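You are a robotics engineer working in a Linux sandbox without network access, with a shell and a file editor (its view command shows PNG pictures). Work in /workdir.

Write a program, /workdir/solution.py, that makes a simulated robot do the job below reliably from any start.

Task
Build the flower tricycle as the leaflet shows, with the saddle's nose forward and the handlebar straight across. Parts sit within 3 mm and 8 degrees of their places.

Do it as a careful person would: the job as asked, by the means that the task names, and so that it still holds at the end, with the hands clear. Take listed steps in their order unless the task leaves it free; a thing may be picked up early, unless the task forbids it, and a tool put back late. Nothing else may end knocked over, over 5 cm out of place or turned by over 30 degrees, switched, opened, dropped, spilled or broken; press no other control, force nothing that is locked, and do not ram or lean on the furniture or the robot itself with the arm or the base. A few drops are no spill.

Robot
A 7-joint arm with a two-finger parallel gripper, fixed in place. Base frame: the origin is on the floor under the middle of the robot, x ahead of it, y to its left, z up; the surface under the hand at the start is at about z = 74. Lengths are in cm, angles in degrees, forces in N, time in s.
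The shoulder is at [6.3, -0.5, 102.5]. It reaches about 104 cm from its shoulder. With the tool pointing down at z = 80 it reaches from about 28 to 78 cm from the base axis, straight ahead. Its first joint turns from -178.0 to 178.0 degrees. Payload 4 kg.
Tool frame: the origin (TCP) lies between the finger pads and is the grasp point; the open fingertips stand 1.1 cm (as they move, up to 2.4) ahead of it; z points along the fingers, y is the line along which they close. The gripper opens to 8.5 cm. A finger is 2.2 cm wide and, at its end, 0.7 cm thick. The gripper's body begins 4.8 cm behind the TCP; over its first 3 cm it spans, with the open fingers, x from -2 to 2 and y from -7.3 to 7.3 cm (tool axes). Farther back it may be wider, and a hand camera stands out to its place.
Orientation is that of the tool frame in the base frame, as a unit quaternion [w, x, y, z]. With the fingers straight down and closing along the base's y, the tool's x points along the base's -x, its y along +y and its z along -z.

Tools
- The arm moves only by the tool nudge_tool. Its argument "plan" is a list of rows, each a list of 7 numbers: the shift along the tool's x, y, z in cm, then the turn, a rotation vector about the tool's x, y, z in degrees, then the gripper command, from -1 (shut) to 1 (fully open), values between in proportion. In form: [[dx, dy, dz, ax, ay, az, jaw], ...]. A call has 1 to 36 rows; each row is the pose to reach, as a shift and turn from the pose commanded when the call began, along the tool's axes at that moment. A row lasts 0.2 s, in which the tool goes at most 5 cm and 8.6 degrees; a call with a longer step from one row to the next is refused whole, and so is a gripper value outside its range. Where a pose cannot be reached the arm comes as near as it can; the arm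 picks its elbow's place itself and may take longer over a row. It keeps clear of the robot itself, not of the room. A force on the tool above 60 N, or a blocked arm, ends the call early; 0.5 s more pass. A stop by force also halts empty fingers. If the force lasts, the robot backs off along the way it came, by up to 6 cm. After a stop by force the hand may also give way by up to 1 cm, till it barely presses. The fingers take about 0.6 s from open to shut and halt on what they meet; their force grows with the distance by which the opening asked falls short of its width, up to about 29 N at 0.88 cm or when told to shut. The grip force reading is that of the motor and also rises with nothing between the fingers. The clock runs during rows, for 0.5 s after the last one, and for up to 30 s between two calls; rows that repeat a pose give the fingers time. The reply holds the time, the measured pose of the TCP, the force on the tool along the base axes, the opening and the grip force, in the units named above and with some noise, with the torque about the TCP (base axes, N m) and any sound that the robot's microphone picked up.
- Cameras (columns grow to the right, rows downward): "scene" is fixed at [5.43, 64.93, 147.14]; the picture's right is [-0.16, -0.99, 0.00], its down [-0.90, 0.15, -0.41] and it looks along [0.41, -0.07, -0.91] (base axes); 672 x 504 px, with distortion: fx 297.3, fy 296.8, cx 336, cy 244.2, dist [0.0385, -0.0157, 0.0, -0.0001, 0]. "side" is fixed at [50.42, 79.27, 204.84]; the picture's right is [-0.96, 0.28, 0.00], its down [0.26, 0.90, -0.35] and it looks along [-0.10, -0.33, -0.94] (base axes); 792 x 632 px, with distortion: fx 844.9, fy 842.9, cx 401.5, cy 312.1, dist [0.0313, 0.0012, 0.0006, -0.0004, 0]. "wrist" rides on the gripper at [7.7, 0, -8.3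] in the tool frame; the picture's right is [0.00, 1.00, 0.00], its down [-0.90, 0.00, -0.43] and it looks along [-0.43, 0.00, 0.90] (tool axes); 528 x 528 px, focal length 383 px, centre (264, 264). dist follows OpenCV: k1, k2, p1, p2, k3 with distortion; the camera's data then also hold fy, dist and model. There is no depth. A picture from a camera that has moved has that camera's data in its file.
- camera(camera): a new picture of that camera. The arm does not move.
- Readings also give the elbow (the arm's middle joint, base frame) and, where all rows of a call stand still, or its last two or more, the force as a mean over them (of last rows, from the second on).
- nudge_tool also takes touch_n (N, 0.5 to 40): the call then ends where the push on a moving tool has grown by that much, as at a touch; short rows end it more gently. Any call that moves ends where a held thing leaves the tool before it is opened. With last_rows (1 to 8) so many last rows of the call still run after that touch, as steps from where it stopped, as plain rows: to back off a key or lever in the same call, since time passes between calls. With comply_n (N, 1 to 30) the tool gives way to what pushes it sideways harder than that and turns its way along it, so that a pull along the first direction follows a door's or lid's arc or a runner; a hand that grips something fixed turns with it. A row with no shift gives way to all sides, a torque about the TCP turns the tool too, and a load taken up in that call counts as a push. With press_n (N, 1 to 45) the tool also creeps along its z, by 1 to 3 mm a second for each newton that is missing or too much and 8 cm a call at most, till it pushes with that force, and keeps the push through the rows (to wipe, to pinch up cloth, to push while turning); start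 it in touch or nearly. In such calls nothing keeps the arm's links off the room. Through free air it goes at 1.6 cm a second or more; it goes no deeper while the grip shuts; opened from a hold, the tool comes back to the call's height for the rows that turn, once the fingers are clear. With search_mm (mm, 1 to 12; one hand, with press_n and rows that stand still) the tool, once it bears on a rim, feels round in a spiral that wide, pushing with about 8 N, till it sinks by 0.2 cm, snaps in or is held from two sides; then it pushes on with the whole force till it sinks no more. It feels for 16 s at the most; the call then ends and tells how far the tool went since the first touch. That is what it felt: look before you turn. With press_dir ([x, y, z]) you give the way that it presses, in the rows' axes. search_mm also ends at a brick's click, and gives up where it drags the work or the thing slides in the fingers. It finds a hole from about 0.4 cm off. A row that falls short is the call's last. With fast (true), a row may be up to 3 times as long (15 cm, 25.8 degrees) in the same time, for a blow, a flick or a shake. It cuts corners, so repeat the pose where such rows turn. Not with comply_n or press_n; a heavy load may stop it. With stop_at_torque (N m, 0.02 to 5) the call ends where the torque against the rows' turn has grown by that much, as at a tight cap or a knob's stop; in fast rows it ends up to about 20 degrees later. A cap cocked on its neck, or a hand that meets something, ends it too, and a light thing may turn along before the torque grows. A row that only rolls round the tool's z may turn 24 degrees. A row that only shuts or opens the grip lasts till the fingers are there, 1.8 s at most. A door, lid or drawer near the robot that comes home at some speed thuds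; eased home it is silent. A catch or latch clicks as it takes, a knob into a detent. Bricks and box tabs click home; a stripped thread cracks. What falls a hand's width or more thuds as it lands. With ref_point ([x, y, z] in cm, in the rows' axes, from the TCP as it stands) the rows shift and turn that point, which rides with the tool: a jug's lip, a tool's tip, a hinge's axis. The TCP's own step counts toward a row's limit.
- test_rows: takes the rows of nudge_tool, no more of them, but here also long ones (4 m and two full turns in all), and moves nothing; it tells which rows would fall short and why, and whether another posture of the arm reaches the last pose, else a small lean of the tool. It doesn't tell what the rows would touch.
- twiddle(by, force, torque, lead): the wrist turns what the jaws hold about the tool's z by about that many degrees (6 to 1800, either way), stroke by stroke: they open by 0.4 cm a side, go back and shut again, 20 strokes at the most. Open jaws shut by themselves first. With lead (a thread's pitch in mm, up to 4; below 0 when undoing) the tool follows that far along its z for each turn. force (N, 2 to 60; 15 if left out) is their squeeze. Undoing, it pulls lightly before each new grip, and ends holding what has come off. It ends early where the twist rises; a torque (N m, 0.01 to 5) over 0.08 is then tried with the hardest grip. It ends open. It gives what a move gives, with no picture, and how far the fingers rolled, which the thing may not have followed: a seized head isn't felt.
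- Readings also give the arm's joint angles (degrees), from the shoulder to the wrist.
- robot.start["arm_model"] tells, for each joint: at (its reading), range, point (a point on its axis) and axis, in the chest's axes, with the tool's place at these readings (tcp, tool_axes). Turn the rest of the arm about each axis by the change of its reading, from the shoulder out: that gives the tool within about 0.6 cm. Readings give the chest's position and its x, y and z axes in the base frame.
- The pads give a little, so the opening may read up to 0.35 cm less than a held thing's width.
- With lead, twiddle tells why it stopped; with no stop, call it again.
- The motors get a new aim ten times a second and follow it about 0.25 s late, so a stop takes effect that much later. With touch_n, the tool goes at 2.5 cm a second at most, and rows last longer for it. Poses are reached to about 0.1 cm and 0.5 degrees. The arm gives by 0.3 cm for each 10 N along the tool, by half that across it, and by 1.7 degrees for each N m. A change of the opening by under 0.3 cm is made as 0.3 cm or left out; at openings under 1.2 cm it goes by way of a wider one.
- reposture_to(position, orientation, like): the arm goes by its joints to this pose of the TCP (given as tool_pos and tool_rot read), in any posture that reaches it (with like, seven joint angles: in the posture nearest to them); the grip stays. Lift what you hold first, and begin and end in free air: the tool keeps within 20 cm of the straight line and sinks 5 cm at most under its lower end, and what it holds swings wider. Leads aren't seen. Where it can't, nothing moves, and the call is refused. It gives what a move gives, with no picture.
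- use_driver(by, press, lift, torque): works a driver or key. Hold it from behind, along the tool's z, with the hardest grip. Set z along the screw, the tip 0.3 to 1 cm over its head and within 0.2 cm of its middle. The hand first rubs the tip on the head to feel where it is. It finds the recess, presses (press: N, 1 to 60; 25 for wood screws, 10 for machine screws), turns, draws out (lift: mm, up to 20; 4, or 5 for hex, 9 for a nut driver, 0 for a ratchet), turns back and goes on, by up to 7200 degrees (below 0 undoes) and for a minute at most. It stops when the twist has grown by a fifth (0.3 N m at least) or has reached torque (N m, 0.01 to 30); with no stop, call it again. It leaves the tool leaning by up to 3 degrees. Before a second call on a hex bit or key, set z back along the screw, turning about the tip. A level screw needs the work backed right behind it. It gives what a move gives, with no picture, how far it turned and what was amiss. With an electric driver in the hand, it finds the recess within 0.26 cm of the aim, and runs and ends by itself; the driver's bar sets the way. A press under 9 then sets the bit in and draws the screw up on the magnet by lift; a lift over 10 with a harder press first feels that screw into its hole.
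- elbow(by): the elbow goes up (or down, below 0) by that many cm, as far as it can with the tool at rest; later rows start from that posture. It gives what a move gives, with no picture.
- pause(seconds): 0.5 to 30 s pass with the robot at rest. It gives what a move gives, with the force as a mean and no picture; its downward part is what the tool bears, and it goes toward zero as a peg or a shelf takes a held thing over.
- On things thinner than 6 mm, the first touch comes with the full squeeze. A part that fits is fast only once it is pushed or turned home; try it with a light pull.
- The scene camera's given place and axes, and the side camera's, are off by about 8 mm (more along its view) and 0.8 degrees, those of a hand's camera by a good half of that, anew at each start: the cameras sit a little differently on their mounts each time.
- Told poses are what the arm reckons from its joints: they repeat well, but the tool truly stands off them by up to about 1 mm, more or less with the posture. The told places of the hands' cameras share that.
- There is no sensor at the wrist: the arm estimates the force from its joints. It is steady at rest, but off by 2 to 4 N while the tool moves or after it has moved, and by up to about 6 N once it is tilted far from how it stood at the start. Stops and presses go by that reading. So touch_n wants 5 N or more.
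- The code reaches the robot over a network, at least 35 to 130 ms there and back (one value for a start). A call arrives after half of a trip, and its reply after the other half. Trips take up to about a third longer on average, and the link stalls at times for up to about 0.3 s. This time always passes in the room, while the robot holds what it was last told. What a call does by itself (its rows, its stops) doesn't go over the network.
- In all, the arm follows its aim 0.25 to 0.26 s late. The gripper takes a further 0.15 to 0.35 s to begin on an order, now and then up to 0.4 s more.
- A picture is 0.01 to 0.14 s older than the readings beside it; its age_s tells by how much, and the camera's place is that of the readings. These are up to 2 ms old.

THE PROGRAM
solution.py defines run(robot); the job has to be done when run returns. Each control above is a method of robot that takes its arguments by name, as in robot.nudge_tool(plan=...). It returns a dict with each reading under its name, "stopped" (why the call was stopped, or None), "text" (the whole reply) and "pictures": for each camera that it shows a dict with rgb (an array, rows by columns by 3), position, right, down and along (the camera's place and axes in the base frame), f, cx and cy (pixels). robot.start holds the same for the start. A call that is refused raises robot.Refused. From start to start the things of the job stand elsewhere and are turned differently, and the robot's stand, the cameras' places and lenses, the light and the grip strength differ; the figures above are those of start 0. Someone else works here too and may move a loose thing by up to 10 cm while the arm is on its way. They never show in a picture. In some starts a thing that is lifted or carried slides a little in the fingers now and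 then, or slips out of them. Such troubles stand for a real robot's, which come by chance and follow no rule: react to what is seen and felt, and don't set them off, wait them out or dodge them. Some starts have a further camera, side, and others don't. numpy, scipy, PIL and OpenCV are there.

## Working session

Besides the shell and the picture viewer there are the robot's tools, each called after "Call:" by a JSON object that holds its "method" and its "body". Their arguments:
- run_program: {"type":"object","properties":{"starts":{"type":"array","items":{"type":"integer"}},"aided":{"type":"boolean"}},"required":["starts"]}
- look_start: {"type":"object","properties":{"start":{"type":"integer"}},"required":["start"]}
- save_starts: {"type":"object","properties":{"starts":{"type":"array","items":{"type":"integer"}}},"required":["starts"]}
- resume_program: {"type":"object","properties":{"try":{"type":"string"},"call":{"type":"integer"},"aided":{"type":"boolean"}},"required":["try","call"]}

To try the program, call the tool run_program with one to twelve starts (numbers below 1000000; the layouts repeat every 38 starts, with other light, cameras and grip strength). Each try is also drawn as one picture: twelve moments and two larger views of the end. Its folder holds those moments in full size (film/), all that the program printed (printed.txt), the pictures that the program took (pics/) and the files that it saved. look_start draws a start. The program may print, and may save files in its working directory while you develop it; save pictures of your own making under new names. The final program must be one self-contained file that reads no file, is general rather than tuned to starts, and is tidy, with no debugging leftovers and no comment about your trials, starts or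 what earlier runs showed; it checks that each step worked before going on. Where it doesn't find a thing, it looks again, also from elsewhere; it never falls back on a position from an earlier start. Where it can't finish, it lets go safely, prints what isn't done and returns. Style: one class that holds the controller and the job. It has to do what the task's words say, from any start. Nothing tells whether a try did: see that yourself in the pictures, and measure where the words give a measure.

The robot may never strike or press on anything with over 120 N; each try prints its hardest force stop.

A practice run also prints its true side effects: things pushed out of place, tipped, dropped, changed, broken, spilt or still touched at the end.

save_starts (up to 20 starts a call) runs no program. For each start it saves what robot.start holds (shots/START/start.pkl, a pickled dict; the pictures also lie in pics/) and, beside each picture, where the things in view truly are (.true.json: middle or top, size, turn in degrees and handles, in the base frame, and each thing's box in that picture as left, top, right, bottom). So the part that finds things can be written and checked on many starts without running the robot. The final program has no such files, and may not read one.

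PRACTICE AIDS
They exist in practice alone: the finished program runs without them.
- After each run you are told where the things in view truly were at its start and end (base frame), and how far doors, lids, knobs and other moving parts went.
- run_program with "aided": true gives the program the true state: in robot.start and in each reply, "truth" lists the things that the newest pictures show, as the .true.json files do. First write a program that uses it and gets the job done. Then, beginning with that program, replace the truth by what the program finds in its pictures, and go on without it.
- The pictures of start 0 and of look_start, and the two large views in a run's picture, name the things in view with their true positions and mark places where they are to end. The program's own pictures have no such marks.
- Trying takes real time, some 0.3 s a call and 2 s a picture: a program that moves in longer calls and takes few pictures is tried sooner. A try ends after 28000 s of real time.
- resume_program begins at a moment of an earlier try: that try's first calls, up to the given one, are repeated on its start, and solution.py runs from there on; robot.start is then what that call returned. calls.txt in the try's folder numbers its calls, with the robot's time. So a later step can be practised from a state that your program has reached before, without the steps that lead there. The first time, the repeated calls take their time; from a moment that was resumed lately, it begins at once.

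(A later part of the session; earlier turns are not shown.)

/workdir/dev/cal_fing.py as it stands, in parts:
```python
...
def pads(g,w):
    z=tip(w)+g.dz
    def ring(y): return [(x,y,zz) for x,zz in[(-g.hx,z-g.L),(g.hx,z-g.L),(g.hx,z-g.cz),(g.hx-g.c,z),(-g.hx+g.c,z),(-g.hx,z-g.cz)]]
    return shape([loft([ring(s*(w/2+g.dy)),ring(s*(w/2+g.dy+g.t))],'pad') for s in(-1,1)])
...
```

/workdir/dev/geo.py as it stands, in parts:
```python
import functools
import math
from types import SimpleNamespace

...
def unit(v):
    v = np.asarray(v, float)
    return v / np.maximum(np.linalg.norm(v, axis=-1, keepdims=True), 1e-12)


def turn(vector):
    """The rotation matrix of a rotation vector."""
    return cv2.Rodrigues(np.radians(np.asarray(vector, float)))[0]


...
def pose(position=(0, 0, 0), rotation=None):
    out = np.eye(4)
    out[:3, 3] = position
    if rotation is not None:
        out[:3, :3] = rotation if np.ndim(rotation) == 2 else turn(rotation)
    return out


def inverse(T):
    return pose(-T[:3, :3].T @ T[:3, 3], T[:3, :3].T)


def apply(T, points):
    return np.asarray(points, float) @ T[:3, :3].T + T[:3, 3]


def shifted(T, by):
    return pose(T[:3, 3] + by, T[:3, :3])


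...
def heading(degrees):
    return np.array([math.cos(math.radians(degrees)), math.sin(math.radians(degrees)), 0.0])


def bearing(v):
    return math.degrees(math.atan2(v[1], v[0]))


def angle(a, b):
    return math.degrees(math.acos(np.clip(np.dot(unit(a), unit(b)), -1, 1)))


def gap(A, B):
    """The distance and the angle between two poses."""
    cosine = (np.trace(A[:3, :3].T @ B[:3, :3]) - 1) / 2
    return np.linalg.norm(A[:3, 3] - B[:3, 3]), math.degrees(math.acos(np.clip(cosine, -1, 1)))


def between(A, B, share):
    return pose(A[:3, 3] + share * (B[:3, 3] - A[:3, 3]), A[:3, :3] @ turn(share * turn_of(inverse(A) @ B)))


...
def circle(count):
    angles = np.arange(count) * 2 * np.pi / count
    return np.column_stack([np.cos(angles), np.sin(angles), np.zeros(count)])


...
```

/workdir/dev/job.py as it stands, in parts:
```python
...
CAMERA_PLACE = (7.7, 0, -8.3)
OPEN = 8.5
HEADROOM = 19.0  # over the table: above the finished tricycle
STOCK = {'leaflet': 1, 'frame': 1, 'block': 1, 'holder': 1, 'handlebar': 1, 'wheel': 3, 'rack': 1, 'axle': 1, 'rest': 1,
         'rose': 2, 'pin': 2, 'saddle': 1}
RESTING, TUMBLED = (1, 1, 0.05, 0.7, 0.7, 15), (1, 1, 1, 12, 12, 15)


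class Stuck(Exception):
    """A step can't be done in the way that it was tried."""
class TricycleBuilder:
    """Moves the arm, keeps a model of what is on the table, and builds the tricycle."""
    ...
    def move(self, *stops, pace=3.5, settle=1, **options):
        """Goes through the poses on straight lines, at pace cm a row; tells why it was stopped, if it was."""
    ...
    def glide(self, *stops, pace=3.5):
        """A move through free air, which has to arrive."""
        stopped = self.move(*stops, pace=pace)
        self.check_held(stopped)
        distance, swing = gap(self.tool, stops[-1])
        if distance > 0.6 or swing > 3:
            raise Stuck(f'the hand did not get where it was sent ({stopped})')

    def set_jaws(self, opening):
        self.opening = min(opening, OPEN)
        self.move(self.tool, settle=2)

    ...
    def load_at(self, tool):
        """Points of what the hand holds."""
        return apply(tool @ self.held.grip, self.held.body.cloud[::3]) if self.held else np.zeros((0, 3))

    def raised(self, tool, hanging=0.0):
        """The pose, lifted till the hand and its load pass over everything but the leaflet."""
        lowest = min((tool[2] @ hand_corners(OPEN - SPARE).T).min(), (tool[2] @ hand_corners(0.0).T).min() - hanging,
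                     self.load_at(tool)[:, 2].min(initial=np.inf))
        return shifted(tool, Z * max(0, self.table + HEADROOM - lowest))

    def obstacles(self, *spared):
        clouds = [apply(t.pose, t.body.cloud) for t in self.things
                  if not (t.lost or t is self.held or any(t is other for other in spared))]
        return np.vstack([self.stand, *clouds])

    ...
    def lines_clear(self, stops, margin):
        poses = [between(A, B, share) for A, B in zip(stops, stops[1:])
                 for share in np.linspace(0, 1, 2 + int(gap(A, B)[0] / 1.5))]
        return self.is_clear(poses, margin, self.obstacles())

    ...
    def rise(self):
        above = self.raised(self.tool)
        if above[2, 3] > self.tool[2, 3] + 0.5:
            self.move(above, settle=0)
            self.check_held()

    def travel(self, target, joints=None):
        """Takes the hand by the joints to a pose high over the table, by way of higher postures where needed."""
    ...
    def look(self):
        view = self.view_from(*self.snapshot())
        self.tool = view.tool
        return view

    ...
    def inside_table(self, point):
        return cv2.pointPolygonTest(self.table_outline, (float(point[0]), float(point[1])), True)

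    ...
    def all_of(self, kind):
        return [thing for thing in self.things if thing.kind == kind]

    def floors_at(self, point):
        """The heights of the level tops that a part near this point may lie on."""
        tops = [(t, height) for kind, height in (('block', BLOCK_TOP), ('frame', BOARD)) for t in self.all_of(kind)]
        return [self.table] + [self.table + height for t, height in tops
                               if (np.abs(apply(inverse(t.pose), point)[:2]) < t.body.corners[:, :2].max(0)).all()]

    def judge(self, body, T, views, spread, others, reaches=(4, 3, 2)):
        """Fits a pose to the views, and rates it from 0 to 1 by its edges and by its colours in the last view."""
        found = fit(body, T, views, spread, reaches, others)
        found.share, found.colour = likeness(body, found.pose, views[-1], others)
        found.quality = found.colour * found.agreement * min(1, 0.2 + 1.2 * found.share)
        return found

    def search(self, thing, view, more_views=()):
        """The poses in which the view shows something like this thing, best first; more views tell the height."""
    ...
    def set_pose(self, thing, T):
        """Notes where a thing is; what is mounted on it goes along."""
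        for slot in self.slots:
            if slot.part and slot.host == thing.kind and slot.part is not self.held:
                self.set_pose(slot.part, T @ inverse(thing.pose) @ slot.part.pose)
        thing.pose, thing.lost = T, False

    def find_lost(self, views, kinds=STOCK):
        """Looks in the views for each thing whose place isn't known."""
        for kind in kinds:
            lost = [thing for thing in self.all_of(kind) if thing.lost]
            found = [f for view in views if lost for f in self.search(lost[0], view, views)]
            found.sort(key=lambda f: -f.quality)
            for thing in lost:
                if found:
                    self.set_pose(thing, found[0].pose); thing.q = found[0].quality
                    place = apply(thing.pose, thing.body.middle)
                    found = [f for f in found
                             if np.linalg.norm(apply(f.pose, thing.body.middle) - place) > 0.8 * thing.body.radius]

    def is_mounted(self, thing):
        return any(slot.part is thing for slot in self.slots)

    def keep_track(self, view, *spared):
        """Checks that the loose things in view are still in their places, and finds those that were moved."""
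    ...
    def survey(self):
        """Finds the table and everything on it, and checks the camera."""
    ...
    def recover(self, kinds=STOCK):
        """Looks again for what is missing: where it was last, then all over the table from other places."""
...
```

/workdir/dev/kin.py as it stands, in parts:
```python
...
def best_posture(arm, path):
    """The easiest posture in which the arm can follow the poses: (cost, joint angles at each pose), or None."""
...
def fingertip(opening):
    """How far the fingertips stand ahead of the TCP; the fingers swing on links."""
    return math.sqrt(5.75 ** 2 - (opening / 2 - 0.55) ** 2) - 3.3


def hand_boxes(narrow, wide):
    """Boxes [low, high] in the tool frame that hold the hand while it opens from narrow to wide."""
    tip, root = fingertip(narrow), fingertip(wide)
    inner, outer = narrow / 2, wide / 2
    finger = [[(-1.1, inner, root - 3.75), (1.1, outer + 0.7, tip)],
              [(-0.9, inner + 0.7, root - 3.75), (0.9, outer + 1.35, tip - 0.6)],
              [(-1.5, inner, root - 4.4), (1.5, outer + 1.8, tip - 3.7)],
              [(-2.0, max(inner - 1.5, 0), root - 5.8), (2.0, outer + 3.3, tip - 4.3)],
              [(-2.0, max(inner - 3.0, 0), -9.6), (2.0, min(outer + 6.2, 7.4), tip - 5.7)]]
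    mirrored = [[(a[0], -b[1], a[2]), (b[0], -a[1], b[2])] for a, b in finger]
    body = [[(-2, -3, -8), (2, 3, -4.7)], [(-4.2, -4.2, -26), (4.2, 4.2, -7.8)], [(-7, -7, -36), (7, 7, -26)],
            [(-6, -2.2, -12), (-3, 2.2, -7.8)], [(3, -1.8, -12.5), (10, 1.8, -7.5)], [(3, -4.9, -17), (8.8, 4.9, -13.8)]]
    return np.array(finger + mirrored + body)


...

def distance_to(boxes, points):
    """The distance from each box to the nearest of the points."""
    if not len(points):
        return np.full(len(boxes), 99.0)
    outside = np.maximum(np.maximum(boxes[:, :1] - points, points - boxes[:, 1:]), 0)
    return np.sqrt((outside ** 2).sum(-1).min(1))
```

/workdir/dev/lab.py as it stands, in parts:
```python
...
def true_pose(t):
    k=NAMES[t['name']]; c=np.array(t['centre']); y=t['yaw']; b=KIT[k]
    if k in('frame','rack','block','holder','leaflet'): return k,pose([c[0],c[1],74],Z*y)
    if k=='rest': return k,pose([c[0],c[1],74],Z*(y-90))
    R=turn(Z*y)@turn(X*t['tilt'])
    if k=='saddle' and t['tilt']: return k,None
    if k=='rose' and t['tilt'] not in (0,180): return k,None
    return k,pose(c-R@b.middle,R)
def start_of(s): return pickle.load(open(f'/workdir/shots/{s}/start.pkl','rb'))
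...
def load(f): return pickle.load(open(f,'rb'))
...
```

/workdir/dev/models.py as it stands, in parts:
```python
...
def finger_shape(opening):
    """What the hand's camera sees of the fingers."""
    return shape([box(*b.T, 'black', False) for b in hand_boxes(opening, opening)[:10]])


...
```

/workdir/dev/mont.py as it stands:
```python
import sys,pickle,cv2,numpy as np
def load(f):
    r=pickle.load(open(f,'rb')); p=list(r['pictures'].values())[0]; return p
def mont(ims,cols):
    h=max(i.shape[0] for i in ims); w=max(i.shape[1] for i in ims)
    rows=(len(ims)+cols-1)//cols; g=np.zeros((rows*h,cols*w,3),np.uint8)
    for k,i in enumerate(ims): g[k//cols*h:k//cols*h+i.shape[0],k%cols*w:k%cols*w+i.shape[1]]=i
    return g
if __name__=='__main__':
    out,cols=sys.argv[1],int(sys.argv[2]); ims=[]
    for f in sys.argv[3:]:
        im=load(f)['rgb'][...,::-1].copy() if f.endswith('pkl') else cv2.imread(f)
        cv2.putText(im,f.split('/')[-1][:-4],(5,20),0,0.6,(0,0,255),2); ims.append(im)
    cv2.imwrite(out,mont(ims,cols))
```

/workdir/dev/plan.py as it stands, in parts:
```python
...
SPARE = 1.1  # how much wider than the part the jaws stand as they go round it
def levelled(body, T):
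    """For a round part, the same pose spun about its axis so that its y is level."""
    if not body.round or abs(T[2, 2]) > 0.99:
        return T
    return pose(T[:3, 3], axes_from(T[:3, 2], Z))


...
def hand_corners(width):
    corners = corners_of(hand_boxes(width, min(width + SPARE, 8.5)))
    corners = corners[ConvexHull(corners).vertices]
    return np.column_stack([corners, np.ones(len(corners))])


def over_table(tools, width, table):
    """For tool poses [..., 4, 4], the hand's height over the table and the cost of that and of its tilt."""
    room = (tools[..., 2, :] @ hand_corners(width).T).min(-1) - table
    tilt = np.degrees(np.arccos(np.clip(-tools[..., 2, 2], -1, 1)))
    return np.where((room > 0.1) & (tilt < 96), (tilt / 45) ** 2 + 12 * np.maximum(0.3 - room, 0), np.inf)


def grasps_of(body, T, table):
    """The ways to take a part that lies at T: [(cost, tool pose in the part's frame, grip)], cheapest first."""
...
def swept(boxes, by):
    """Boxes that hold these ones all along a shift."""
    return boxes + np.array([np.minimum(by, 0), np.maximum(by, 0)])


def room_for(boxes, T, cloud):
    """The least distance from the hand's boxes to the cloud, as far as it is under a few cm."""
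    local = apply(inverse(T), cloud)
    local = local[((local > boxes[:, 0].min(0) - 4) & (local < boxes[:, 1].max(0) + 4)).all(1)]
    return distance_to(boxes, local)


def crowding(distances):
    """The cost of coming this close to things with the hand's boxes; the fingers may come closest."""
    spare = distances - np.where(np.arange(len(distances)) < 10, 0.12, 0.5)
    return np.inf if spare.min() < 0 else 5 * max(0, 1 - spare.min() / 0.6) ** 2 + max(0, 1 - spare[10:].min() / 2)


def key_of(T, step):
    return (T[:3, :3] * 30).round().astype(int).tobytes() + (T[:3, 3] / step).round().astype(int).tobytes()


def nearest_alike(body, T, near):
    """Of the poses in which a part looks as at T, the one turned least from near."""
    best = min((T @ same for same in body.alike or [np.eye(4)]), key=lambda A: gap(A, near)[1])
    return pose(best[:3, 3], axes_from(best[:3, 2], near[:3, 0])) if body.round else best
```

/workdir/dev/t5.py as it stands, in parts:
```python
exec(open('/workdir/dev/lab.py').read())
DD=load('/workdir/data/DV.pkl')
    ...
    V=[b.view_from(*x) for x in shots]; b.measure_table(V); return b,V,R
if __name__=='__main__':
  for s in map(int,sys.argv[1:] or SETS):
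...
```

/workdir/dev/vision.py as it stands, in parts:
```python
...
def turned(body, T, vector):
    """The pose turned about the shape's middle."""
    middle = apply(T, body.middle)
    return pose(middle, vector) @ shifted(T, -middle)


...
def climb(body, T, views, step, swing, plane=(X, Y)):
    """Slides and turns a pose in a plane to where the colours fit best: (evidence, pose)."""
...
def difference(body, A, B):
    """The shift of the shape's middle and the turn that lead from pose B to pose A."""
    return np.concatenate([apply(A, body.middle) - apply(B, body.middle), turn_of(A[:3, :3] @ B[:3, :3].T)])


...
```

```bash
cd /workdir/dev && sed -i 's/; thing.q = found\[0\].quality//' job.py && cat >> job.py <<'E'

    def settled(self, body, T):
        """The pose in the nearest rest, if it is about one."""
        for rest in body.rests:
            for floor in self.floors_at(T[:3, 3]):
                up = T[:3, :3] @ rest.up
                if body.round and abs(rest.up[2]) < 0.99:
                    up = T[:3, :3] @ [*np.hypot(*rest.up[:2]) * unit(T[2, :2]), rest.up[2]]
                level = turned(body, T, unit(np.cross(up, Z)) * angle(up, Z))
                drop = level[2, 3] - floor - rest.pose[2, 3]
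                if angle(up, Z) < 6 and abs(drop) < 0.3:
                    return shifted(level, -drop * Z)
        return None

    def locate(self, thing, views, focus=None):
        """Measures a thing in the newest view, helped by the older ones that agree with it."""
        body, others = thing.body, self.others(thing)
        mounted = self.is_mounted(thing)
        spread = MOUNTED if mounted else RESTING
        start = None if mounted else self.settled(body, thing.pose)
        found = self.judge(body, thing.pose if start is None else start, views[-1:], spread, others, (8, 5, 3, 2, 2))
        if not mounted and (body.grips or found.colour * found.agreement < 0.4):
            rivals = [f for f in self.search(thing, views[-1], views) if gap(f.pose, thing.pose)[0] < 14]
            rival = max(rivals, key=lambda f: f.quality - gap(f.pose, thing.pose)[0] / 50, default=found)
            found = rival if rival.quality > found.quality + 0.03 else found
        if found.colour * found.agreement < 0.2:
            thing.lost = not mounted
            raise Stuck(f'the {thing.kind} is not where it was')
        start = None if mounted else self.settled(body, found.pose)
        fits = [fit(body, found.pose, views[k:], spread, (4, 3, 2, 2), others, focus, start) for k in range(len(views))]
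        if body.grips and not mounted and len(views) > 1:
            free = fit(body, found.pose, views, TUMBLED, (6, 4, 3, 2, 2), others)
            if free.agreement > 1.15 * fits[0].agreement and self.settled(body, free.pose) is None:
                fits[0] = free
        alone = [fit(body, f.pose, views[-1:], (1e-3,) * 6, (2,), others).agreement for f in fits]
        best = next(f for f, agreement in zip(fits, alone) if agreement >= 0.85 * alone[-1])
        self.set_pose(thing, nearest_alike(body, best.pose, thing.pose))

    def measure_grip(self, view):
        """Measures how the held part sits in the fingers; it may have slid or turned between the pads."""
        part = self.held
        body, seen = part.body, [view.in_hand]
        firm = fit(body, part.grip, seen, GRIPPED, (3, 2, 2), expected=part.first_grip)
        starts = part.grip, climb(body, part.grip, seen, 0.35, 10, (Z, X))[1]
        loose = max([fit(body, T, seen, SLIPPED, (8, 5, 3, 2, 2)) for T in starts], key=lambda f: f.support)
        if loose.support > 1.15 * firm.support:
            part.first_grip, firm = loose.pose, loose
        part.grip = firm.pose

    # ------------------------------------------------------------ planning

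    def way_to_grasp(self, tool):
        """The poses on the way to a grasp: high up and to one side, close by, and there."""
        side = -4 if tool[:3, 1] @ tool[:3, 3] > 0 else 4
        return [self.raised(tool @ pose((0, side, -9))), tool @ pose((0, 0, -6)), tool]

    def way_to_seat(self, tool, target):
        """The poses on the way to a seat: high up, close by, at its mouth, and home."""
        mouth = shifted(tool, -target.way * (target.stroke + 0.35))
        before = shifted(mouth, 3 * Z - 2 * target.way)
        return [self.raised(before @ pose((0, 0, -3)), 4), before, mouth, tool]

    def crowding_at_grasp(self, body, T, grasp, width, cloud):
        wide = min(width + SPARE, OPEN)
        own = [room_for(boxes, grasp, body.cloud).min()
               for boxes in (swept(hand_boxes(wide, wide), -6 * Z), hand_boxes(width + 0.3, wide))]
        if own[0] < 0.2 or own[1] < 0.03:
            return np.inf
        rooms = [room_for(swept(hand_boxes(width, wide), -6 * Z), T @ grasp, cloud)]
        rooms += [room_for(hand_boxes(width, width), shifted(T @ grasp, Z * lift), cloud) for lift in (3, 8)]
        return crowding(np.min(rooms, 0))

    def crowding_at_seat(self, tool, width, target, cloud):
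        high, before, mouth, _ = self.way_to_seat(tool, target)
        rooms = [room_for(swept(hand_boxes(width, min(width + LET_GO, OPEN)), -5 * Z), tool, cloud)]
        rooms += [room_for(hand_boxes(width, width), T, cloud)
                  for T in (between(tool, mouth, 0.5), mouth, between(mouth, before, 0.5), before, between(before, high, 0.5))]
        return crowding(np.min(rooms, 0))

    def plan(self, part, target, limit=25.0):
        """The cheapest grasp and goal with which the part gets to the target, or None."""
        body, cloud, known = part.body, self.obstacles(part), {}
        held = part is self.held
        if not held:
            part.pose = levelled(body, part.pose)

        def remembered(key, compute):
            if key not in known:
                known[key] = compute()
            return known[key]

        def posture_cost(tool, way_to):
            def compute():
                spurned = any(distance < 4 and swing < 25 for distance, swing in (gap(tool, T) for T in self.spurned))
                posture = best_posture(self.arm, way_to(tool))
                return np.inf if posture is None else posture[0] + 6 * spurned
            return remembered((way_to, key_of(tool, 3)), compute)

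        way_to_seat = functools.partial(self.way_to_seat, target=target)
        best = None
        for number, (cost, grasp, grip) in enumerate([(0, inverse(part.grip), part)] if held
                                                     else grasps_of(body, part.pose, self.table)):
            if cost > limit:
                break
            tools = target.goals @ grasp
            placing = target.costs + over_table(tools, grip.width, self.table)
            if not held and cost + placing.min() < limit:
                cost += posture_cost(part.pose @ grasp, self.way_to_grasp)
            for k in placing.argsort():
                total = cost + placing[k]
                if total > limit:
                    break
                steps = [lambda: posture_cost(tools[k], way_to_seat),
                         lambda: remembered((grip.width, key_of(tools[k], 0.05)),
                                            lambda: self.crowding_at_seat(tools[k], grip.width, target, cloud)),
                         lambda: 0 if held else remembered(
                             number, lambda: self.crowding_at_grasp(body, part.pose, grasp, grip.width, cloud))]
                if all((total := total + step()) < limit for step in steps):
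                    best = SimpleNamespace(cost=total, part=part, grasp=grasp, width=grip.width, goal=target.goals[k])
                    limit = total - 0.1
                if known.get(number) == np.inf:
                    break
        return best

    def host_of(self, slot):
        return self.all_of(slot.host)[0]

    def seat_of(self, slot):
        """The target for a slot's part, where its host now is."""
        host = self.host_of(slot).pose
        goals = host @ slot.seat @ np.array(self.kit[slot.kind].alike)
        return SimpleNamespace(goals=goals, costs=0, way=host[:3, :3] @ slot.way, stroke=slot.stroke)

    def free_spot(self, part):
        """A place on the bare table, in easy reach, with room round it."""
        taken = cKDTree(self.obstacles(part)[:, :2])
        spots = [heading(way) * radius + Z * self.table for radius in range(44, 69, 4) for way in range(-90, 180, 4)]
        return max(spots, key=lambda p: min(taken.query(p[:2])[0], 2 * self.inside_table(p) - 10, 15)
                   - 0.15 * abs(np.linalg.norm(p[:2]) - 54) - 0.02 * np.linalg.norm(p - self.tool[:3, 3]))

    def aside_of(self, part, slot):
        """The target for putting a part down so that it can be taken better for its slot."""
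        spot, body, goals, costs = self.free_spot(part), part.body, [], []
        for rest in body.rests:
            for yaw in range(0, 360, 45) if rest.handy else ():
                T = pose(spot, Z * (bearing(spot) + yaw)) @ rest.pose
                there = SimpleNamespace(kind=part.kind, body=body, pose=T, stands_for=part)
                onward = self.plan(there, self.seat_of(slot), 14.0)
                if onward:
                    goals += [T @ same for same in body.alike]
                    costs += [onward.cost / 2] * len(body.alike)
        return SimpleNamespace(goals=np.array(goals), costs=np.array(costs), way=-Z, stroke=0.3) if goals else None

    # ------------------------------------------------------------ handling

    def come_to(self, stops):
        """Takes the hand to the first of the poses, in a posture in which it can go on to the others."""
        posture = best_posture(self.arm, stops)
        try:
            if posture is None:
                raise Stuck('a pose is out of reach')
            self.travel(stops[0], posture[1][0])
        except Stuck:
            self.spurned.append(stops[-1])
            raise

    def take(self, plan):
        """Closes in on the part picture by picture, grips it and lifts it. False: it lay otherwise than planned for."""
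        part, grasp, width, views = plan.part, plan.grasp, plan.width, []
        body, planned = part.body, part.pose
        self.come_to(self.way_to_grasp(planned @ grasp))
        for stage in range(3):
            tool = self.way_to_grasp(part.pose @ grasp)[stage]
            self.opening = min(width + SPARE, OPEN) if stage else OPEN
            if stage == 2:
                if self.move(tool, pace=0.5, touch_n=9) and gap(self.tool, tool)[0] > 0.3:
                    self.spurned.append(tool)
                    self.move(self.tool @ pose((0, 0, -5)))
                    raise Stuck(f'the fingers met something on their way to the {part.kind}')
            elif stage:
                self.glide(tool)
            elif self.width < OPEN - 0.5:
                self.set_jaws(OPEN)
            views.append(self.look())
            if stage == 2:
                break
            self.keep_track(views[-1], part)
            self.locate(part, views)
            distance, swing = gap(part.pose, planned)
            if (distance > 3 or swing > 20 or over_table(part.pose @ grasp, width, self.table - 0.15) == np.inf
                    or self.crowding_at_grasp(body, part.pose, grasp, width, self.obstacles(part)) == np.inf):
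                return False
        seen = fit(body, part.pose, views[-1:], (0.1, 0.1, 0.05, 1, 1, 2), (8, 5, 3, 2, 2), self.others(part))
        part.pose = seen.pose
        if np.linalg.norm((part.pose @ grasp - self.tool)[:2, 3]) > 0.2:
            self.move(shifted(self.tool, (part.pose @ grasp - self.tool)[:3, 3] * [1, 1, 0]), pace=0.5)
        off = difference(body, inverse(self.tool) @ part.pose, inverse(grasp))
        self.set_jaws(max(width - 1, 0))
        if abs(self.width - width + 0.1) > 0.45:
            self.spurned.append(self.tool)
            self.set_jaws(width + SPARE)
            self.move(self.tool @ pose((0, 0, -5)))
            raise Stuck(f'the fingers did not close on the {part.kind}')
        part.first_grip = part.grip = shifted(turned(body, inverse(grasp), off[4] * Y), off[:3] * [1, 0, 1])
        self.held, part.width = part, width
        self.glide(shifted(self.tool, 3 * Z), pace=0.8)
        self.rise()
        return True

    def let_go(self):
        """Opens the fingers a little and draws them back."""
        part = self.held
        self.set_jaws(part.width + LET_GO)
        self.held, part.pose = None, self.tool @ part.grip
        self.move(self.tool @ pose((0, 0, -5)), pace=1.2)

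    def put_down(self, target):
        part = self.held
        plan = self.plan(part, target, 40.0)
        if plan is None:
            raise Stuck(f'there is no way to put the {part.kind} down')
        self.come_to(self.way_to_seat(plan.goal @ plan.grasp, target))
        view = self.look()
        self.keep_track(view)
        self.measure_grip(view)
        _, before, mouth, tool = self.way_to_seat(plan.goal @ inverse(part.grip), target)
        if not self.lines_clear([self.tool, before], 0.5):
            raise Stuck('the free place was taken')
        self.glide(before, mouth)
        self.move(tool, pace=0.2, touch_n=7)
        self.let_go()

    def insert(self, slot):
        """Brings the held part to the mouth of its seat picture by picture, pushes it home and lets go."""
        part, host = self.held, self.host_of(slot)
        plan = self.plan(part, self.seat_of(slot), 40.0)
        if plan is None:
            return False
        goal, views = plan.goal, []
        self.come_to(self.way_to_seat(goal @ plan.grasp, self.seat_of(slot)))
        for stage in (1, 2, 3):
            views.append(self.look())
            if stage == 1:
                self.keep_track(views[-1])
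            self.locate(host, views, goal[:3, 3])
            self.measure_grip(views[-1])
            goal = nearest_alike(part.body, host.pose @ slot.seat, goal)
            if gap(goal, plan.goal)[0] > 2.5 or gap(goal, plan.goal)[1] > 10:
                raise Stuck(f'the {host.kind} was moved')
            stops = self.way_to_seat(goal @ inverse(part.grip), self.seat_of(slot))
            self.glide(stops[min(stage, 2)], pace=2.0)
        way = self.seat_of(slot).way
        home = stops[-1]
        stopped = self.move(shifted(home, way * (0.3 if way[2] < -0.5 else 0.05)), pace=0.3, touch_n=8, settle=2)
        left = (home - self.tool)[:3, 3] @ way
        self.debug('push', slot.name, stopped, left)
        if left > 0.25:
            self.move(stops[2], pace=1.0)
            raise Stuck(f'the {part.kind} did not go in')
        self.let_go()
        slot.part = part
        return True

    # ------------------------------------------------------------ the steps

    def choose(self, slot):
        """Of the spare parts for a slot, the plan for the handiest; and the target aside, if it needs a new grip."""
        parts = [part for part in self.all_of(slot.kind) if not (part.lost or self.is_mounted(part))]
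        if not parts:
            raise Stuck(f'no {slot.kind} was found')
        best, aside = None, None
        for part in parts:
            best = self.plan(part, self.seat_of(slot), best.cost if best else 25.0) or best
        if best is None or best.cost > 13:
            for part in parts:
                target = self.aside_of(part, slot)
                plan = target and self.plan(part, target, best.cost if best else 40.0)
                if plan:
                    best, aside = plan, target
        if best is None:
            raise Stuck(f'there is no way to take a {slot.kind}')
        return best, aside

    def fill(self, slot):
        """Does one step of the leaflet; tells whether it worked."""
        for _ in range(8):
            try:
                self.recover([slot.kind, 'frame'])
                aside = None
                if not self.held:
                    plan, aside = self.choose(slot)
                    if not self.take(plan):
                        continue
                if not aside and self.insert(slot):
                    return True
                self.put_down(aside or self.aside_of(self.held, slot))
            except Stuck as trouble:
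                print(f'{slot.name}: {trouble}')
        return False

    def build(self):
        self.survey()
        for slot in self.slots:
            if not self.fill(slot):
                print(f'Not done: {slot.name}')
                break
        self.rise()
E
python3 - <<'E'
import re
s=open('/workdir/dev/job.py').read()
s=s.replace("RESTING, TUMBLED = (1, 1, 0.05, 0.7, 0.7, 15), (1, 1, 1, 12, 12, 15)\n","""# How far a thing may be from where it is expected: three shifts and three turns.
RESTING, TUMBLED, MOUNTED = (1, 1, 0.05, 0.7, 0.7, 15), (1, 1, 1, 12, 12, 15), (0.2, 0.2, 0.06, 1, 1, 3)
GRIPPED, SLIPPED = (0.05, 0.1, 0.05, 1, 1.5, 1), (0.5, 0.1, 0.5, 1.5, 10, 1.5)
""")
s=s.replace("OPEN = 8.5\n","OPEN, LET_GO = 8.5, 0.9  # the widest opening; how much the jaws open to let go\n")
s=s.replace("body, cloud, known = part.body, self.obstacles(part), {}","body, cloud, known = part.body, self.obstacles(getattr(part, 'stands_for', part)), {}")
open('/workdir/dev/job.py','w').write(s)
E
cat > /workdir/dev/t6.py <<'E'
exec(open('/workdir/dev/lab.py').read())
import json
def true_things(b,s):
    tr=[]
    for f in glob.glob(f'/workdir/shots/{s}/pics/*.true.json'):
        j=json.load(open(f)); j=j if isinstance(j,list) else j.get('things',j)
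        for t in j:
            if not any(t['name']==u['name'] and np.linalg.norm(np.subtract(t['centre'],u['centre']))<0.3 for u in tr): tr.append(t)
    b.things=[]
    for t in tr:
        k,T=true_pose(t); body=b.kit[k]
        if T is None:
            r=min(body.rests,key=lambda r:abs(angle(r.up,Z)-t['tilt'])+(0 if k!='saddle' else 10*abs(apply(r.pose,body.middle)[2]+74-t['centre'][2])))
            T=pose(Z*74,Z*(t['yaw']))@r.pose; T=shifted(T,(t['centre']-apply(T,body.middle))*[1,1,0])
        b.things.append(SimpleNamespace(kind=k,body=body,pose=T,lost=False))
    L=b.all_of('leaflet'); f=b.all_of('frame')[0].pose
    a=0 if s in (11,12,13,15,18) else 45
    b.table_outline=np.float32([(heading(a)*u+heading(a+90)*v)[:2] for u,v in [(27,-55),(95,-55),(95,55),(27,55)]])
if __name__=='__main__':
  for s in map(int,sys.argv[1:] or range(38)):
    b=TricycleBuilder(SimpleNamespace(start=start_of(s))); true_things(b,s); o=[]; t0=time.time()
    for slot in b.slots:
        t=time.time()
        try: plan,aside=b.choose(slot)
        except Stuck as e: o.append(f'{slot.kind}:NONE'); continue
        txt=''
        if aside:
            txt='A%.0f>'%plan.cost; plan.part.pose=plan.goal; plan,_=b.choose(slot)
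        p=plan.part; a=angle((p.pose@plan.grasp)[:3,2],-Z); G=plan.goal@plan.grasp; c=angle(G[:3,2],-Z)*(1 if G[2,0]>=0 else -1)
        o.append(f"{slot.kind[:3]}:{txt}{plan.cost:.1f}({a:.0f},{c:.0f})"); p.pose=plan.goal; slot.part=p
    print(s,'%.0fs'%(time.time()-t0),*o,flush=True)
E
export OMP_NUM_THREADS=1 OPENBLAS_NUM_THREADS=1; cd /workdir; timeout 500 python3 dev/t6.py 0 1 2
```

```text
0 263s whe:1.5(0,-0) whe:1.5(0,-0) pin:6.9(15,-75) pin:A6>6.3(15,75) whe:0.8(0,-0) axl:3.1(0,0) hol:1.0(0,0) ros:0.6(0,0) ros:0.6(0,0) sad:A6>7.9(60,-30) han:0.2(0,0)
```

```bash
cd /workdir; export OMP_NUM_THREADS=1 OPENBLAS_NUM_THREADS=1; cat > dev/t7.py <<'E'
exec(open('/workdir/dev/t6.py').read().split("if __name__")[0])
import cProfile,pstats
s=0
b=TricycleBuilder(SimpleNamespace(start=start_of(s))); true_things(b,s)
for slot in b.slots[:2]:
    t=time.time(); plan,_=b.choose(slot); plan.part.pose=plan.goal; slot.part=plan.part; print(time.time()-t)
slot=b.slots[2]; p=b.all_of('pin')[0]; p.pose=levelled(p.body,p.pose); print(p.pose); tg=b.seat_of(slot); cloud=b.obstacles(p)
t=time.time(); G=grasps_of(p.body,p.pose,74); print(len(G),time.time()-t)
seen=set()
for cost,g,grip in G:
    tools=tg.goals@g; pl=over_table(tools,grip.width,74); T=p.pose@g
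    key=key_of(T,100)
    if not np.isfinite(pl).any() or key in seen or abs(T[2,1])>0.05: continue
    seen.add(key)
    po=best_posture(b.arm,b.way_to_grasp(T))
    print('%.1f tilt %.0f camup %.1f'%(cost,angle(T[:3,2],-Z),T[2,0]),g[:3,3],'pl %.1f'%pl.min(),'post',None if po is None else round(po[0],1),'crowd',b.crowding_at_grasp(p.body,p.pose,g,grip.width,cloud),
      [round(b.crowding_at_seat(tools[k],grip.width,tg,cloud),1) for k in range(0,24,2)])
E
timeout 500 python3 dev/t7.py
```

```text
3.5789458751678467
3.597391366958618
[[ 0.    -0.809 -0.588 41.873]
 [ 0.     0.588 -0.809 38.239]
 [ 1.     0.     0.    74.8  ]
 [ 0.     0.     0.     1.   ]]
168 0.020015239715576172
0.7 tilt 0 camup 0.0 [ 1.895 -0.     1.55 ] pl 4.0 post 1.4 crowd 0 [inf, inf, inf, inf, inf, inf, inf, inf, inf, inf, inf, inf]
1.0 tilt 8 camup -0.1 [ 2.127 -0.     1.83 ] pl 3.4 post 1.1 crowd 0 [inf, inf, inf, inf, inf, inf, inf, inf, inf, inf, inf, inf]
1.6 tilt 15 camup -0.3 [ 2.162 -0.     1.767] pl 2.8 post 0.9 crowd 0.4176692574472558 [inf, inf, inf, np.float64(1.3), inf, inf, inf, inf, inf, inf, inf, inf]
1.6 tilt 15 camup 0.3 [ 2.162 -0.     1.767] pl 2.8 post 0.7 crowd 0 [inf, inf, inf, np.float64(1.3), inf, inf, inf, inf, inf, inf, inf, inf]
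2.5 tilt 8 camup 0.1 [ 2.035 -0.     2.524] pl 4.3 post 0.2 crowd 0 [inf, inf, inf, inf, inf, inf, inf, inf, inf, inf, inf, inf]
2.8 tilt 23 camup -0.4 [ 2.116 -0.     2.047] pl 2.2 post 1.9 crowd 0.7174452077584204 [inf, inf, inf, np.float64(0.7), inf, inf, inf, inf, inf, inf, inf, inf]
2.8 tilt 23 camup 0.4 [ 2.116 -0.     2.047] pl 2.2 post 1.9 crowd 0.2776058773467981 [inf, inf, inf, np.float64(0.9), inf, inf, inf, inf, inf, inf, inf, inf]
3.7 tilt 30 camup -0.5 [ 2.208 -0.     2.016] pl 1.8 post 3.1 crowd 0.9639320809141673 [inf, inf, inf, np.float64(1.7), np.float64(4.2), inf, inf, inf, inf, inf, inf, inf]
3.7 tilt 30 camup 0.5 [ 2.208 -0.     2.016] pl 1.8 post 3.1 crowd 0.4802781472830324 [inf, inf, inf, np.float64(1.9), np.float64(4.2), inf, inf, inf, inf, inf, inf, inf]
4.0 tilt 38 camup -0.6 [ 2.128 -0.     2.3  ] pl 1.4 post 4.5 crowd inf [inf, inf, inf, np.float64(0.8), np.float64(4.9), inf, inf, inf, inf, inf, inf, inf]
4.0 tilt 38 camup 0.6 [ 2.128 -0.     2.3  ] pl 1.4 post 4.5 crowd 2.828530706788355 [inf, inf, inf, np.float64(0.8), np.float64(4.9), inf, inf, inf, inf, inf, inf, inf]
4.2 tilt 45 camup -0.7 [ 2.012 -0.     2.572] pl 1.0 post None crowd inf [inf, inf, inf, np.float64(0.1), inf, inf, inf, inf, inf, inf, inf, inf]
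4.2 tilt 45 camup 0.7 [ 2.012 -0.     2.572] pl 1.0 post None crowd inf [inf, inf, inf, np.float64(0.1), inf, inf, inf, inf, inf, inf, inf, inf]
4.5 tilt 52 camup 0.8 [ 1.861 -0.     2.826] pl 0.7 post None crowd inf [inf, inf, inf, 0, inf, inf, inf, inf, inf, inf, inf, inf]
4.6 tilt 60 camup 0.9 [ 1.554 -0.     2.841] pl 0.4 post None crowd inf [inf, inf, inf, 0, inf, inf, inf, inf, inf, inf, inf, inf]
```

```bash
cd /workdir; export OMP_NUM_THREADS=1 OPENBLAS_NUM_THREADS=1; python3 - <<'E'
s=open('/workdir/dev/plan.py').read()
a=s.index("def over_table"); b=s.index("def key_of")
s=s[:a]+'''def height_of(tools, width):
    """The height of the hand's lowest point, for tool poses [..., 4, 4]."""
    return (tools[..., 2, :] @ hand_corners(width).T).min(-1)


def tilt_cost(tools, width, table):
    """The cost of the hand's tilt; endless where the hand would touch the table."""
    tilt = np.degrees(np.arccos(np.clip(-tools[..., 2, 2], -1, 1)))
    return np.where((height_of(tools, width) > table + 0.1) & (tilt < 96), (tilt / 45) ** 2, np.inf)


def grasps_of(body, T, table):
    """The ways to take a part that lies at T: [(cost, tool pose in the part's frame, width)], cheapest first."""
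    found = []
    down = -T[2, :3]
    for grip in body.grips:
        if abs(grip.closing @ down) > 0.6:
            continue
        steepest = unit(down - grip.closing * (grip.closing @ down))
        tip = fingertip(grip.width)
        for closing, swing in itertools.product((grip.closing, -grip.closing), np.arange(-75, 76, 7.5)):
            along = turn(closing * swing) @ steepest
            axes = np.column_stack([np.cross(closing, along), closing, along])
            offsets = np.array([(x, 0, depth - tip) for x in (0, -0.3, 0.3, -0.6, 0.6) for depth in (0.35, 0.7, 1.1)])
            tools = np.tile(pose(rotation=axes), (len(offsets), 1, 1))
            tools[:, :3, 3] = grip.middle + offsets @ axes.T
            offsets[:, 2] -= np.maximum(table + 0.22 - height_of(T @ tools, grip.width), 0) / (along @ down)
            tools[:, :3, 3] = grip.middle + offsets @ axes.T
            patch = grip.patch @ axes - offsets[:, None]
            inset = np.minimum(1.1 - np.abs(patch[..., 0]), tip - patch[..., 2])
            covered = np.clip(inset / 0.4 + 0.2, 0, 1).mean(1)
            costs = grip.cost + 6 * (1 - covered) + 0.6 * np.abs(offsets[:, 0]) + tilt_cost(T @ tools, grip.width, table)
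            found += [(costs[k], tools[k], grip.width) for k in np.unique(offsets.round(2), True, axis=0)[1]
                      if covered[k] > 0.3 and np.isfinite(costs[k])]
    return sorted(found, key=lambda f: f[0])


def swept(boxes, by):
    """Boxes that hold these ones all along a shift."""
    return boxes + np.array([np.minimum(by, 0), np.maximum(by, 0)])


def room_for(boxes, T, cloud):
    """The distance from each of the hand's boxes to the cloud, as far as it is under 2.5 cm."""
    local = T[:3, :3].T @ cloud.T - (T[:3, 3] @ T[:3, :3])[:, None]
    distances = []
    for group in (boxes[:FINGER_BOXES], boxes[FINGER_BOXES:]):
        near = ((local > group[:, 0].min(0)[:, None] - 2.5) & (local < group[:, 1].max(0)[:, None] + 2.5)).all(0)
        points = local[:, near]
        outside = np.maximum(np.maximum(group[:, 0, :, None] - points, points - group[:, 1, :, None]), 0)
        distances.append(np.sqrt((outside ** 2).sum(1).min(1, initial=2.5 ** 2)))
    return np.concatenate(distances)


def crowding(cloud, placings):
    """The cost of how close the hand comes to the cloud in these (boxes, pose) pairs; the fingers may come closest."""
    cost = 0.0
    for boxes, T in placings:
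        distances = room_for(boxes, T, cloud)
        fingers, body = distances[:FINGER_BOXES].min() - 0.12, distances[FINGER_BOXES:].min() - 0.5
        if min(fingers, body) < 0:
            return np.inf
        cost = max(cost, 5 * max(0, 1 - min(fingers, body) / 0.6) ** 2 + 1 - body / 2)
    return cost


'''+s[b:]
s=s.replace('''def key_of(T, step):
    return (T[:3, :3] * 30).round().astype(int).tobytes() + (T[:3, 3] / step).round().astype(int).tobytes()
''','''def key_of(numbers):
    return (numbers * 20).round().astype(int).tobytes()
''')
open('/workdir/dev/plan.py','w').write(s)
s=open('/workdir/dev/geo.py').read()
s=s.replace("import math\n","import itertools\nimport math\n"); open('/workdir/dev/geo.py','w').write(s)
s=open('/workdir/dev/kin.py').read()
s=s[:s.index("\n\ndef distance_to")]
s=s.replace("def hand_boxes(narrow, wide):","FINGER_BOXES = 10\n\n\n@functools.lru_cache(256)\ndef hand_boxes(narrow, wide):").replace('holds the hand while','hold the hand while').replace('while it opens from narrow to wide."""','while it opens from narrow to wide; fingers first."""')
open('/workdir/dev/kin.py','w').write(s)
s=open('/workdir/dev/models.py').read()
s=s.replace("hand_boxes(opening, opening)[:10]","hand_boxes(opening, opening)[:FINGER_BOXES]"); open('/workdir/dev/models.py','w').write(s)
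s=open('/workdir/dev/job.py').read()
a=s.index("    def way_to_grasp"); b=s.index("    def host_of")
s=s[:a]+'''    def way_to_grasp(self, tool):
        """The poses on the way to a grasp: high up and to one side, close by, and there."""
        side = -4 if tool[:3, 1] @ tool[:3, 3] > 0 else 4
        return [self.raised(tool @ pose((0, side, -4))), tool @ pose((0, 0, -5)), tool]

    def way_to_seat(self, tool, target):
        """The poses on the way to a seat: high up, close by, at its mouth, and home."""
        mouth = shifted(tool, -target.way * (target.stroke + 0.35))
        before = shifted(mouth, 3 * Z - 2 * target.way)
        return [self.raised(shifted(before, Z), 4), before, mouth, tool]

    def crowding_at_grasp(self, body, T, grasp, width, cloud):
        wide, tool = min(width + SPARE, OPEN), T @ grasp
        if (room_for(swept(hand_boxes(wide, wide), -5 * Z), grasp, body.cloud).min() < 0.2
                or room_for(hand_boxes(width + 0.3, wide), grasp, body.cloud).min() < 0.03):
            return np.inf
        high, near, _ = self.way_to_grasp(tool)
        return crowding(cloud, [(swept(hand_boxes(width, wide), -5 * Z), tool), (hand_boxes(wide, OPEN), between(near, high, 0.5)),
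                                *[(hand_boxes(width, width), shifted(tool, Z * lift)) for lift in (3, 8)]])

    def crowding_at_seat(self, tool, width, target, cloud):
        cost = crowding(cloud, [(swept(hand_boxes(width, min(width + LET_GO, OPEN)), -5 * Z), tool)])
        if cost == np.inf:
            return cost
        high, before, mouth, _ = self.way_to_seat(tool, target)
        places = [(tool + mouth) / 2, mouth, (mouth + before) / 2, before, (before + high) / 2]
        return max(cost, crowding(cloud, [(hand_boxes(width, width), T) for T in places]))

    def posture_cost(self, stops):
        posture = best_posture(self.arm, stops)
        spurned = sum(distance < 4 and swing < 25 for distance, swing in (gap(stops[-1], T) for T in self.spurned))
        return np.inf if posture is None else posture[0] + 5 * spurned

    def plan(self, part, target, limit, lying=None):
        """The cheapest grasp and goal with which the part gets to the target, or None if all cost over the limit.

        With lying, the plan is for the part as it would be at that pose."""
        body, cloud, held = part.body, self.obstacles(part), part is self.held and lying is None
        T = levelled(body, part.pose if lying is None else lying)
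        known, best = {}, None

        def once(memory, key, compute, *arguments):
            if key not in memory:
                memory[key] = compute(*arguments)
            return memory[key]

        def costs(grasp, width, tool):
            yield once(target.known, (width, key_of(tool)), self.crowding_at_seat, tool, width, target, cloud)
            yield once(target.known, key_of(tool[:3, :3]), lambda: self.posture_cost(self.way_to_seat(tool, target)))
            if not held:
                yield once(known, (width, key_of(grasp)), self.crowding_at_grasp, body, T, grasp, width, cloud)

        for cost, grasp, width in [(0, inverse(part.grip), part.width)] if held else grasps_of(body, T, self.table):
            if cost > limit:
                break
            tools = target.goals @ grasp
            placing = target.costs + tilt_cost(tools, width, self.table)
            if not held and cost + placing.min() < limit:
                cost += once(known, key_of(grasp[:3, :3]), lambda: self.posture_cost(self.way_to_grasp(T @ grasp)))
            for k in placing.argsort():
                total = cost + placing[k]
                if total > limit or known.get((width, key_of(grasp))) == np.inf:
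                    break
                if all((total := total + more) < limit for more in costs(grasp, width, tools[k])):
                    best = SimpleNamespace(cost=total, part=part, lying=T, grasp=grasp, width=width, goal=target.goals[k])
                    limit = total - 0.1
        return best

'''+s[b:]
s=s.replace("way=host[:3, :3] @ slot.way, stroke=slot.stroke)","way=host[:3, :3] @ slot.way, stroke=slot.stroke, known={})")
a=s.index("    def aside_of"); b=s.index("    # ------------------------------------------------------------ handling")
s=s[:a]+'''    def aside_of(self, part, slot):
        """The target for putting a part down so that it can be taken better for its slot."""
        spot, seat, body, goals, costs = self.free_spot(part), self.seat_of(slot), part.body, [], []
        for rest in body.rests:
            for yaw in range(0, 360, 45) if rest.handy else ():
                T = pose(spot, Z * (bearing(spot) + yaw)) @ rest.pose
                onward = self.plan(part, seat, 2 * min(costs, default=9) + 2, T)
                goals += [T @ same for same in body.alike]
                costs += [onward.cost / 2 if onward else 12] * len(body.alike)
        return SimpleNamespace(goals=np.array(goals), costs=np.array(costs), way=-Z, stroke=0.3, known={})

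'''+s[b:]
s=s.replace("body, planned = part.body, part.pose\n","body, planned = part.body, plan.lying\n        part.pose = planned\n")
s=s.replace("over_table(part.pose @ grasp, width, self.table - 0.15) == np.inf","height_of(part.pose @ grasp, width) < self.table")
s=s.replace("plan = target and self.plan(","plan = self.plan(")
s=s.replace("lowest = min((tool[2] @ hand_corners(OPEN - SPARE).T).min(), (tool[2] @ hand_corners(0.0).T).min() - hanging,\n                     self.load_at(tool)[:, 2].min(initial=np.inf))","lowest = min(height_of(tool, OPEN - SPARE), height_of(tool, 0.0) - hanging, self.load_at(tool)[:, 2].min(initial=np.inf))")
open('/workdir/dev/job.py','w').write(s)
E
sed -i 's/(p.pose@plan.grasp)/(plan.lying@plan.grasp)/' dev/t6.py
timeout 550 python3 -m cProfile -o /tmp/prof dev/t6.py 0 1 2; python3 -c "
import pstats; pstats.Stats('/tmp/prof').sort_stats('cumtime').print_stats(18)" | cut -c1-130 | tail -22
```

```text
0 24s whe:1.8(0,-0) whe:1.7(0,-0) pin:5.8(15,-75) pin:A4>4.5(15,75) whe:0.5(0,-0) axl:2.4(0,0) hol:0.7(0,0) ros:0.6(0,0) ros:0.6(0,0) sad:A5>6.3(60,-30) han:0.2(0,0)
1 46s whe:3.6(8,38) whe:1.6(0,-0) pin:A12>12.5(0,0) pin:8.9(15,90) whe:0.5(0,-0) axl:2.4(0,0) hol:0.6(0,0) ros:0.7(0,0) ros:1.5(23,23) sad:12.9(0,90) han:0.3(8,8)

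   ncalls  tottime  percall  cumtime  percall filename:lineno(function)
    518/1    0.005    0.000  139.165  139.165 {built-in method builtins.exec}
        1    0.002    0.002  139.165  139.165 dev/t6.py:1(<module>)
       26    0.007    0.000  137.891    5.304 job.py:631(choose)
      110    2.690    0.024  137.725    1.252 job.py:456(plan)
   981376    0.273    0.000  117.195    0.000 {built-in method builtins.all}
  2075647    0.492    0.000  117.090    0.000 job.py:486(<genexpr>)
  2075647    0.855    0.000  116.745    0.000 job.py:469(costs)
  1251202    0.583    0.000  116.258    0.000 job.py:464(once)
   130964    0.488    0.000  110.494    0.001 job.py:443(crowding_at_seat)
   165544    0.757    0.000  108.266    0.001 plan.py:77(crowding)
   305782   72.213    0.000  107.782    0.000 plan.py:65(room_for)
  4295588   35.134    0.000   35.134    0.000 {method 'reduce' of 'numpy.ufunc' objects}
   627677    0.270    0.000   30.249    0.000 {method 'sum' of 'numpy.ndarray' objects}
        7    0.004    0.001   15.758    2.251 job.py:507(aside_of)
      110    2.320    0.021    8.981    0.082 plan.py:34(grasps_of)
  2189701    3.218    0.000    5.510    0.000 plan.py:89(key_of)
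  2315462    0.793    0.000    4.281    0.000 {method 'min' of 'numpy.ndarray' objects}

Traceback (most recent call last):
  File "dev/t6.py", line 24, in <module>
    try: plan,aside=b.choose(slot)
                    ~~~~~~~~^^^^^^
  File "job.py", line 642, in choose
    plan = self.plan(part, target, best.cost if best else 40.0)
  File "job.py", line 478, in plan
    tools = target.goals @ grasp
            ~~~~~~~~~~~~~^~~~~~~
ValueError: matmul: Input operand 1 has a mismatch in its core dimension 0, with gufunc signature (n?,k),(k,m?)->(n?,m?) (size 4 is different from 0)
```

```bash
cd /workdir; export OMP_NUM_THREADS=1 OPENBLAS_NUM_THREADS=1; cat > dev/t8.py <<'E'
exec(open('/workdir/dev/t6.py').read().split("if __name__")[0])
ims=[]
col=dict(frame=(40,70,120),wheel=(30,120,200),pin=(0,0,255),rose=(0,140,255),saddle=(0,0,0),handlebar=(0,200,200),axle=(255,0,0),holder=(0,160,0),rest=(150,180,210),rack=(150,180,210),leaflet=(180,180,180),block=(150,180,210))
for s in range(38):
    b=TricycleBuilder(SimpleNamespace(start=start_of(s))); true_things(b,s); f=b.all_of('frame')[0].pose
    print(s,'r%.0f rel%.0f'%(np.hypot(*f[:2,3]),(bearing(f[:3,0])-bearing(f[:3,3])+180)%360-180),len(b.things),end=' | ')
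    im=np.full((270,250,3),255,np.uint8); P=lambda p:(int(25+2.1*p[0]),int(190-2.1*p[1]))
    for r in (16,40,60,80): cv2.circle(im,P((0,0)),int(2.1*r),(220,220,220))
    for t in sorted(b.things,key=lambda t:bool(t.body.grips)):
        for p in apply(t.pose,t.body.cloud): cv2.circle(im,P(p),1 if t.kind in('pin','saddle') else 0,col[t.kind] if t.kind!='frame' or p[2]<76.2 else (0,220,255),-1)
    cv2.putText(im,str(s),(3,262),0,0.6,(0,0,255),2); ims.append(im)
cv2.imwrite('/workdir/pics/layouts.png',mont(ims,8))
E
python3 dev/t8.py
```

```text
0 r50 rel9 14 | 1 r62 rel-109 14 | 2 r64 rel-94 14 | 3 r65 rel8 13 | 4 r42 rel88 14 | 5 r59 rel-107 14 | 6 r54 rel-170 13 | 7 r58 rel-2 14 | 8 r48 rel-90 14 | 9 r49 rel-110 13 | 10 r50 rel-37 14 | 11 r42 rel-85 14 | 12 r46 rel-1 14 | 13 r46 rel-72 14 | 14 r49 rel72 13 | 15 r45 rel-87 16 | 16 r51 rel160 13 | 17 r51 rel-24 15 | 18 r43 rel22 15 | 19 r54 rel88 15 | 20 r53 rel-91 15 | 21 r52 rel-21 15 | 22 r50 rel-61 14 | 23 r45 rel37 15 | 24 r51 rel6 14 | 25 r59 rel175 13 | 26 r53 rel-95 14 | 27 r46 rel87 13 | 28 r65 rel10 13 | 29 r59 rel115 15 | 30 r57 rel172 13 | 31 r67 rel-92 14 | 32 r49 rel-86 13 | 33 r42 rel-89 15 | 34 r58 rel-94 14 | 35 r51 rel-13 14 | 36 r55 rel94 15 | 37 r52 rel-71 14 | 
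```

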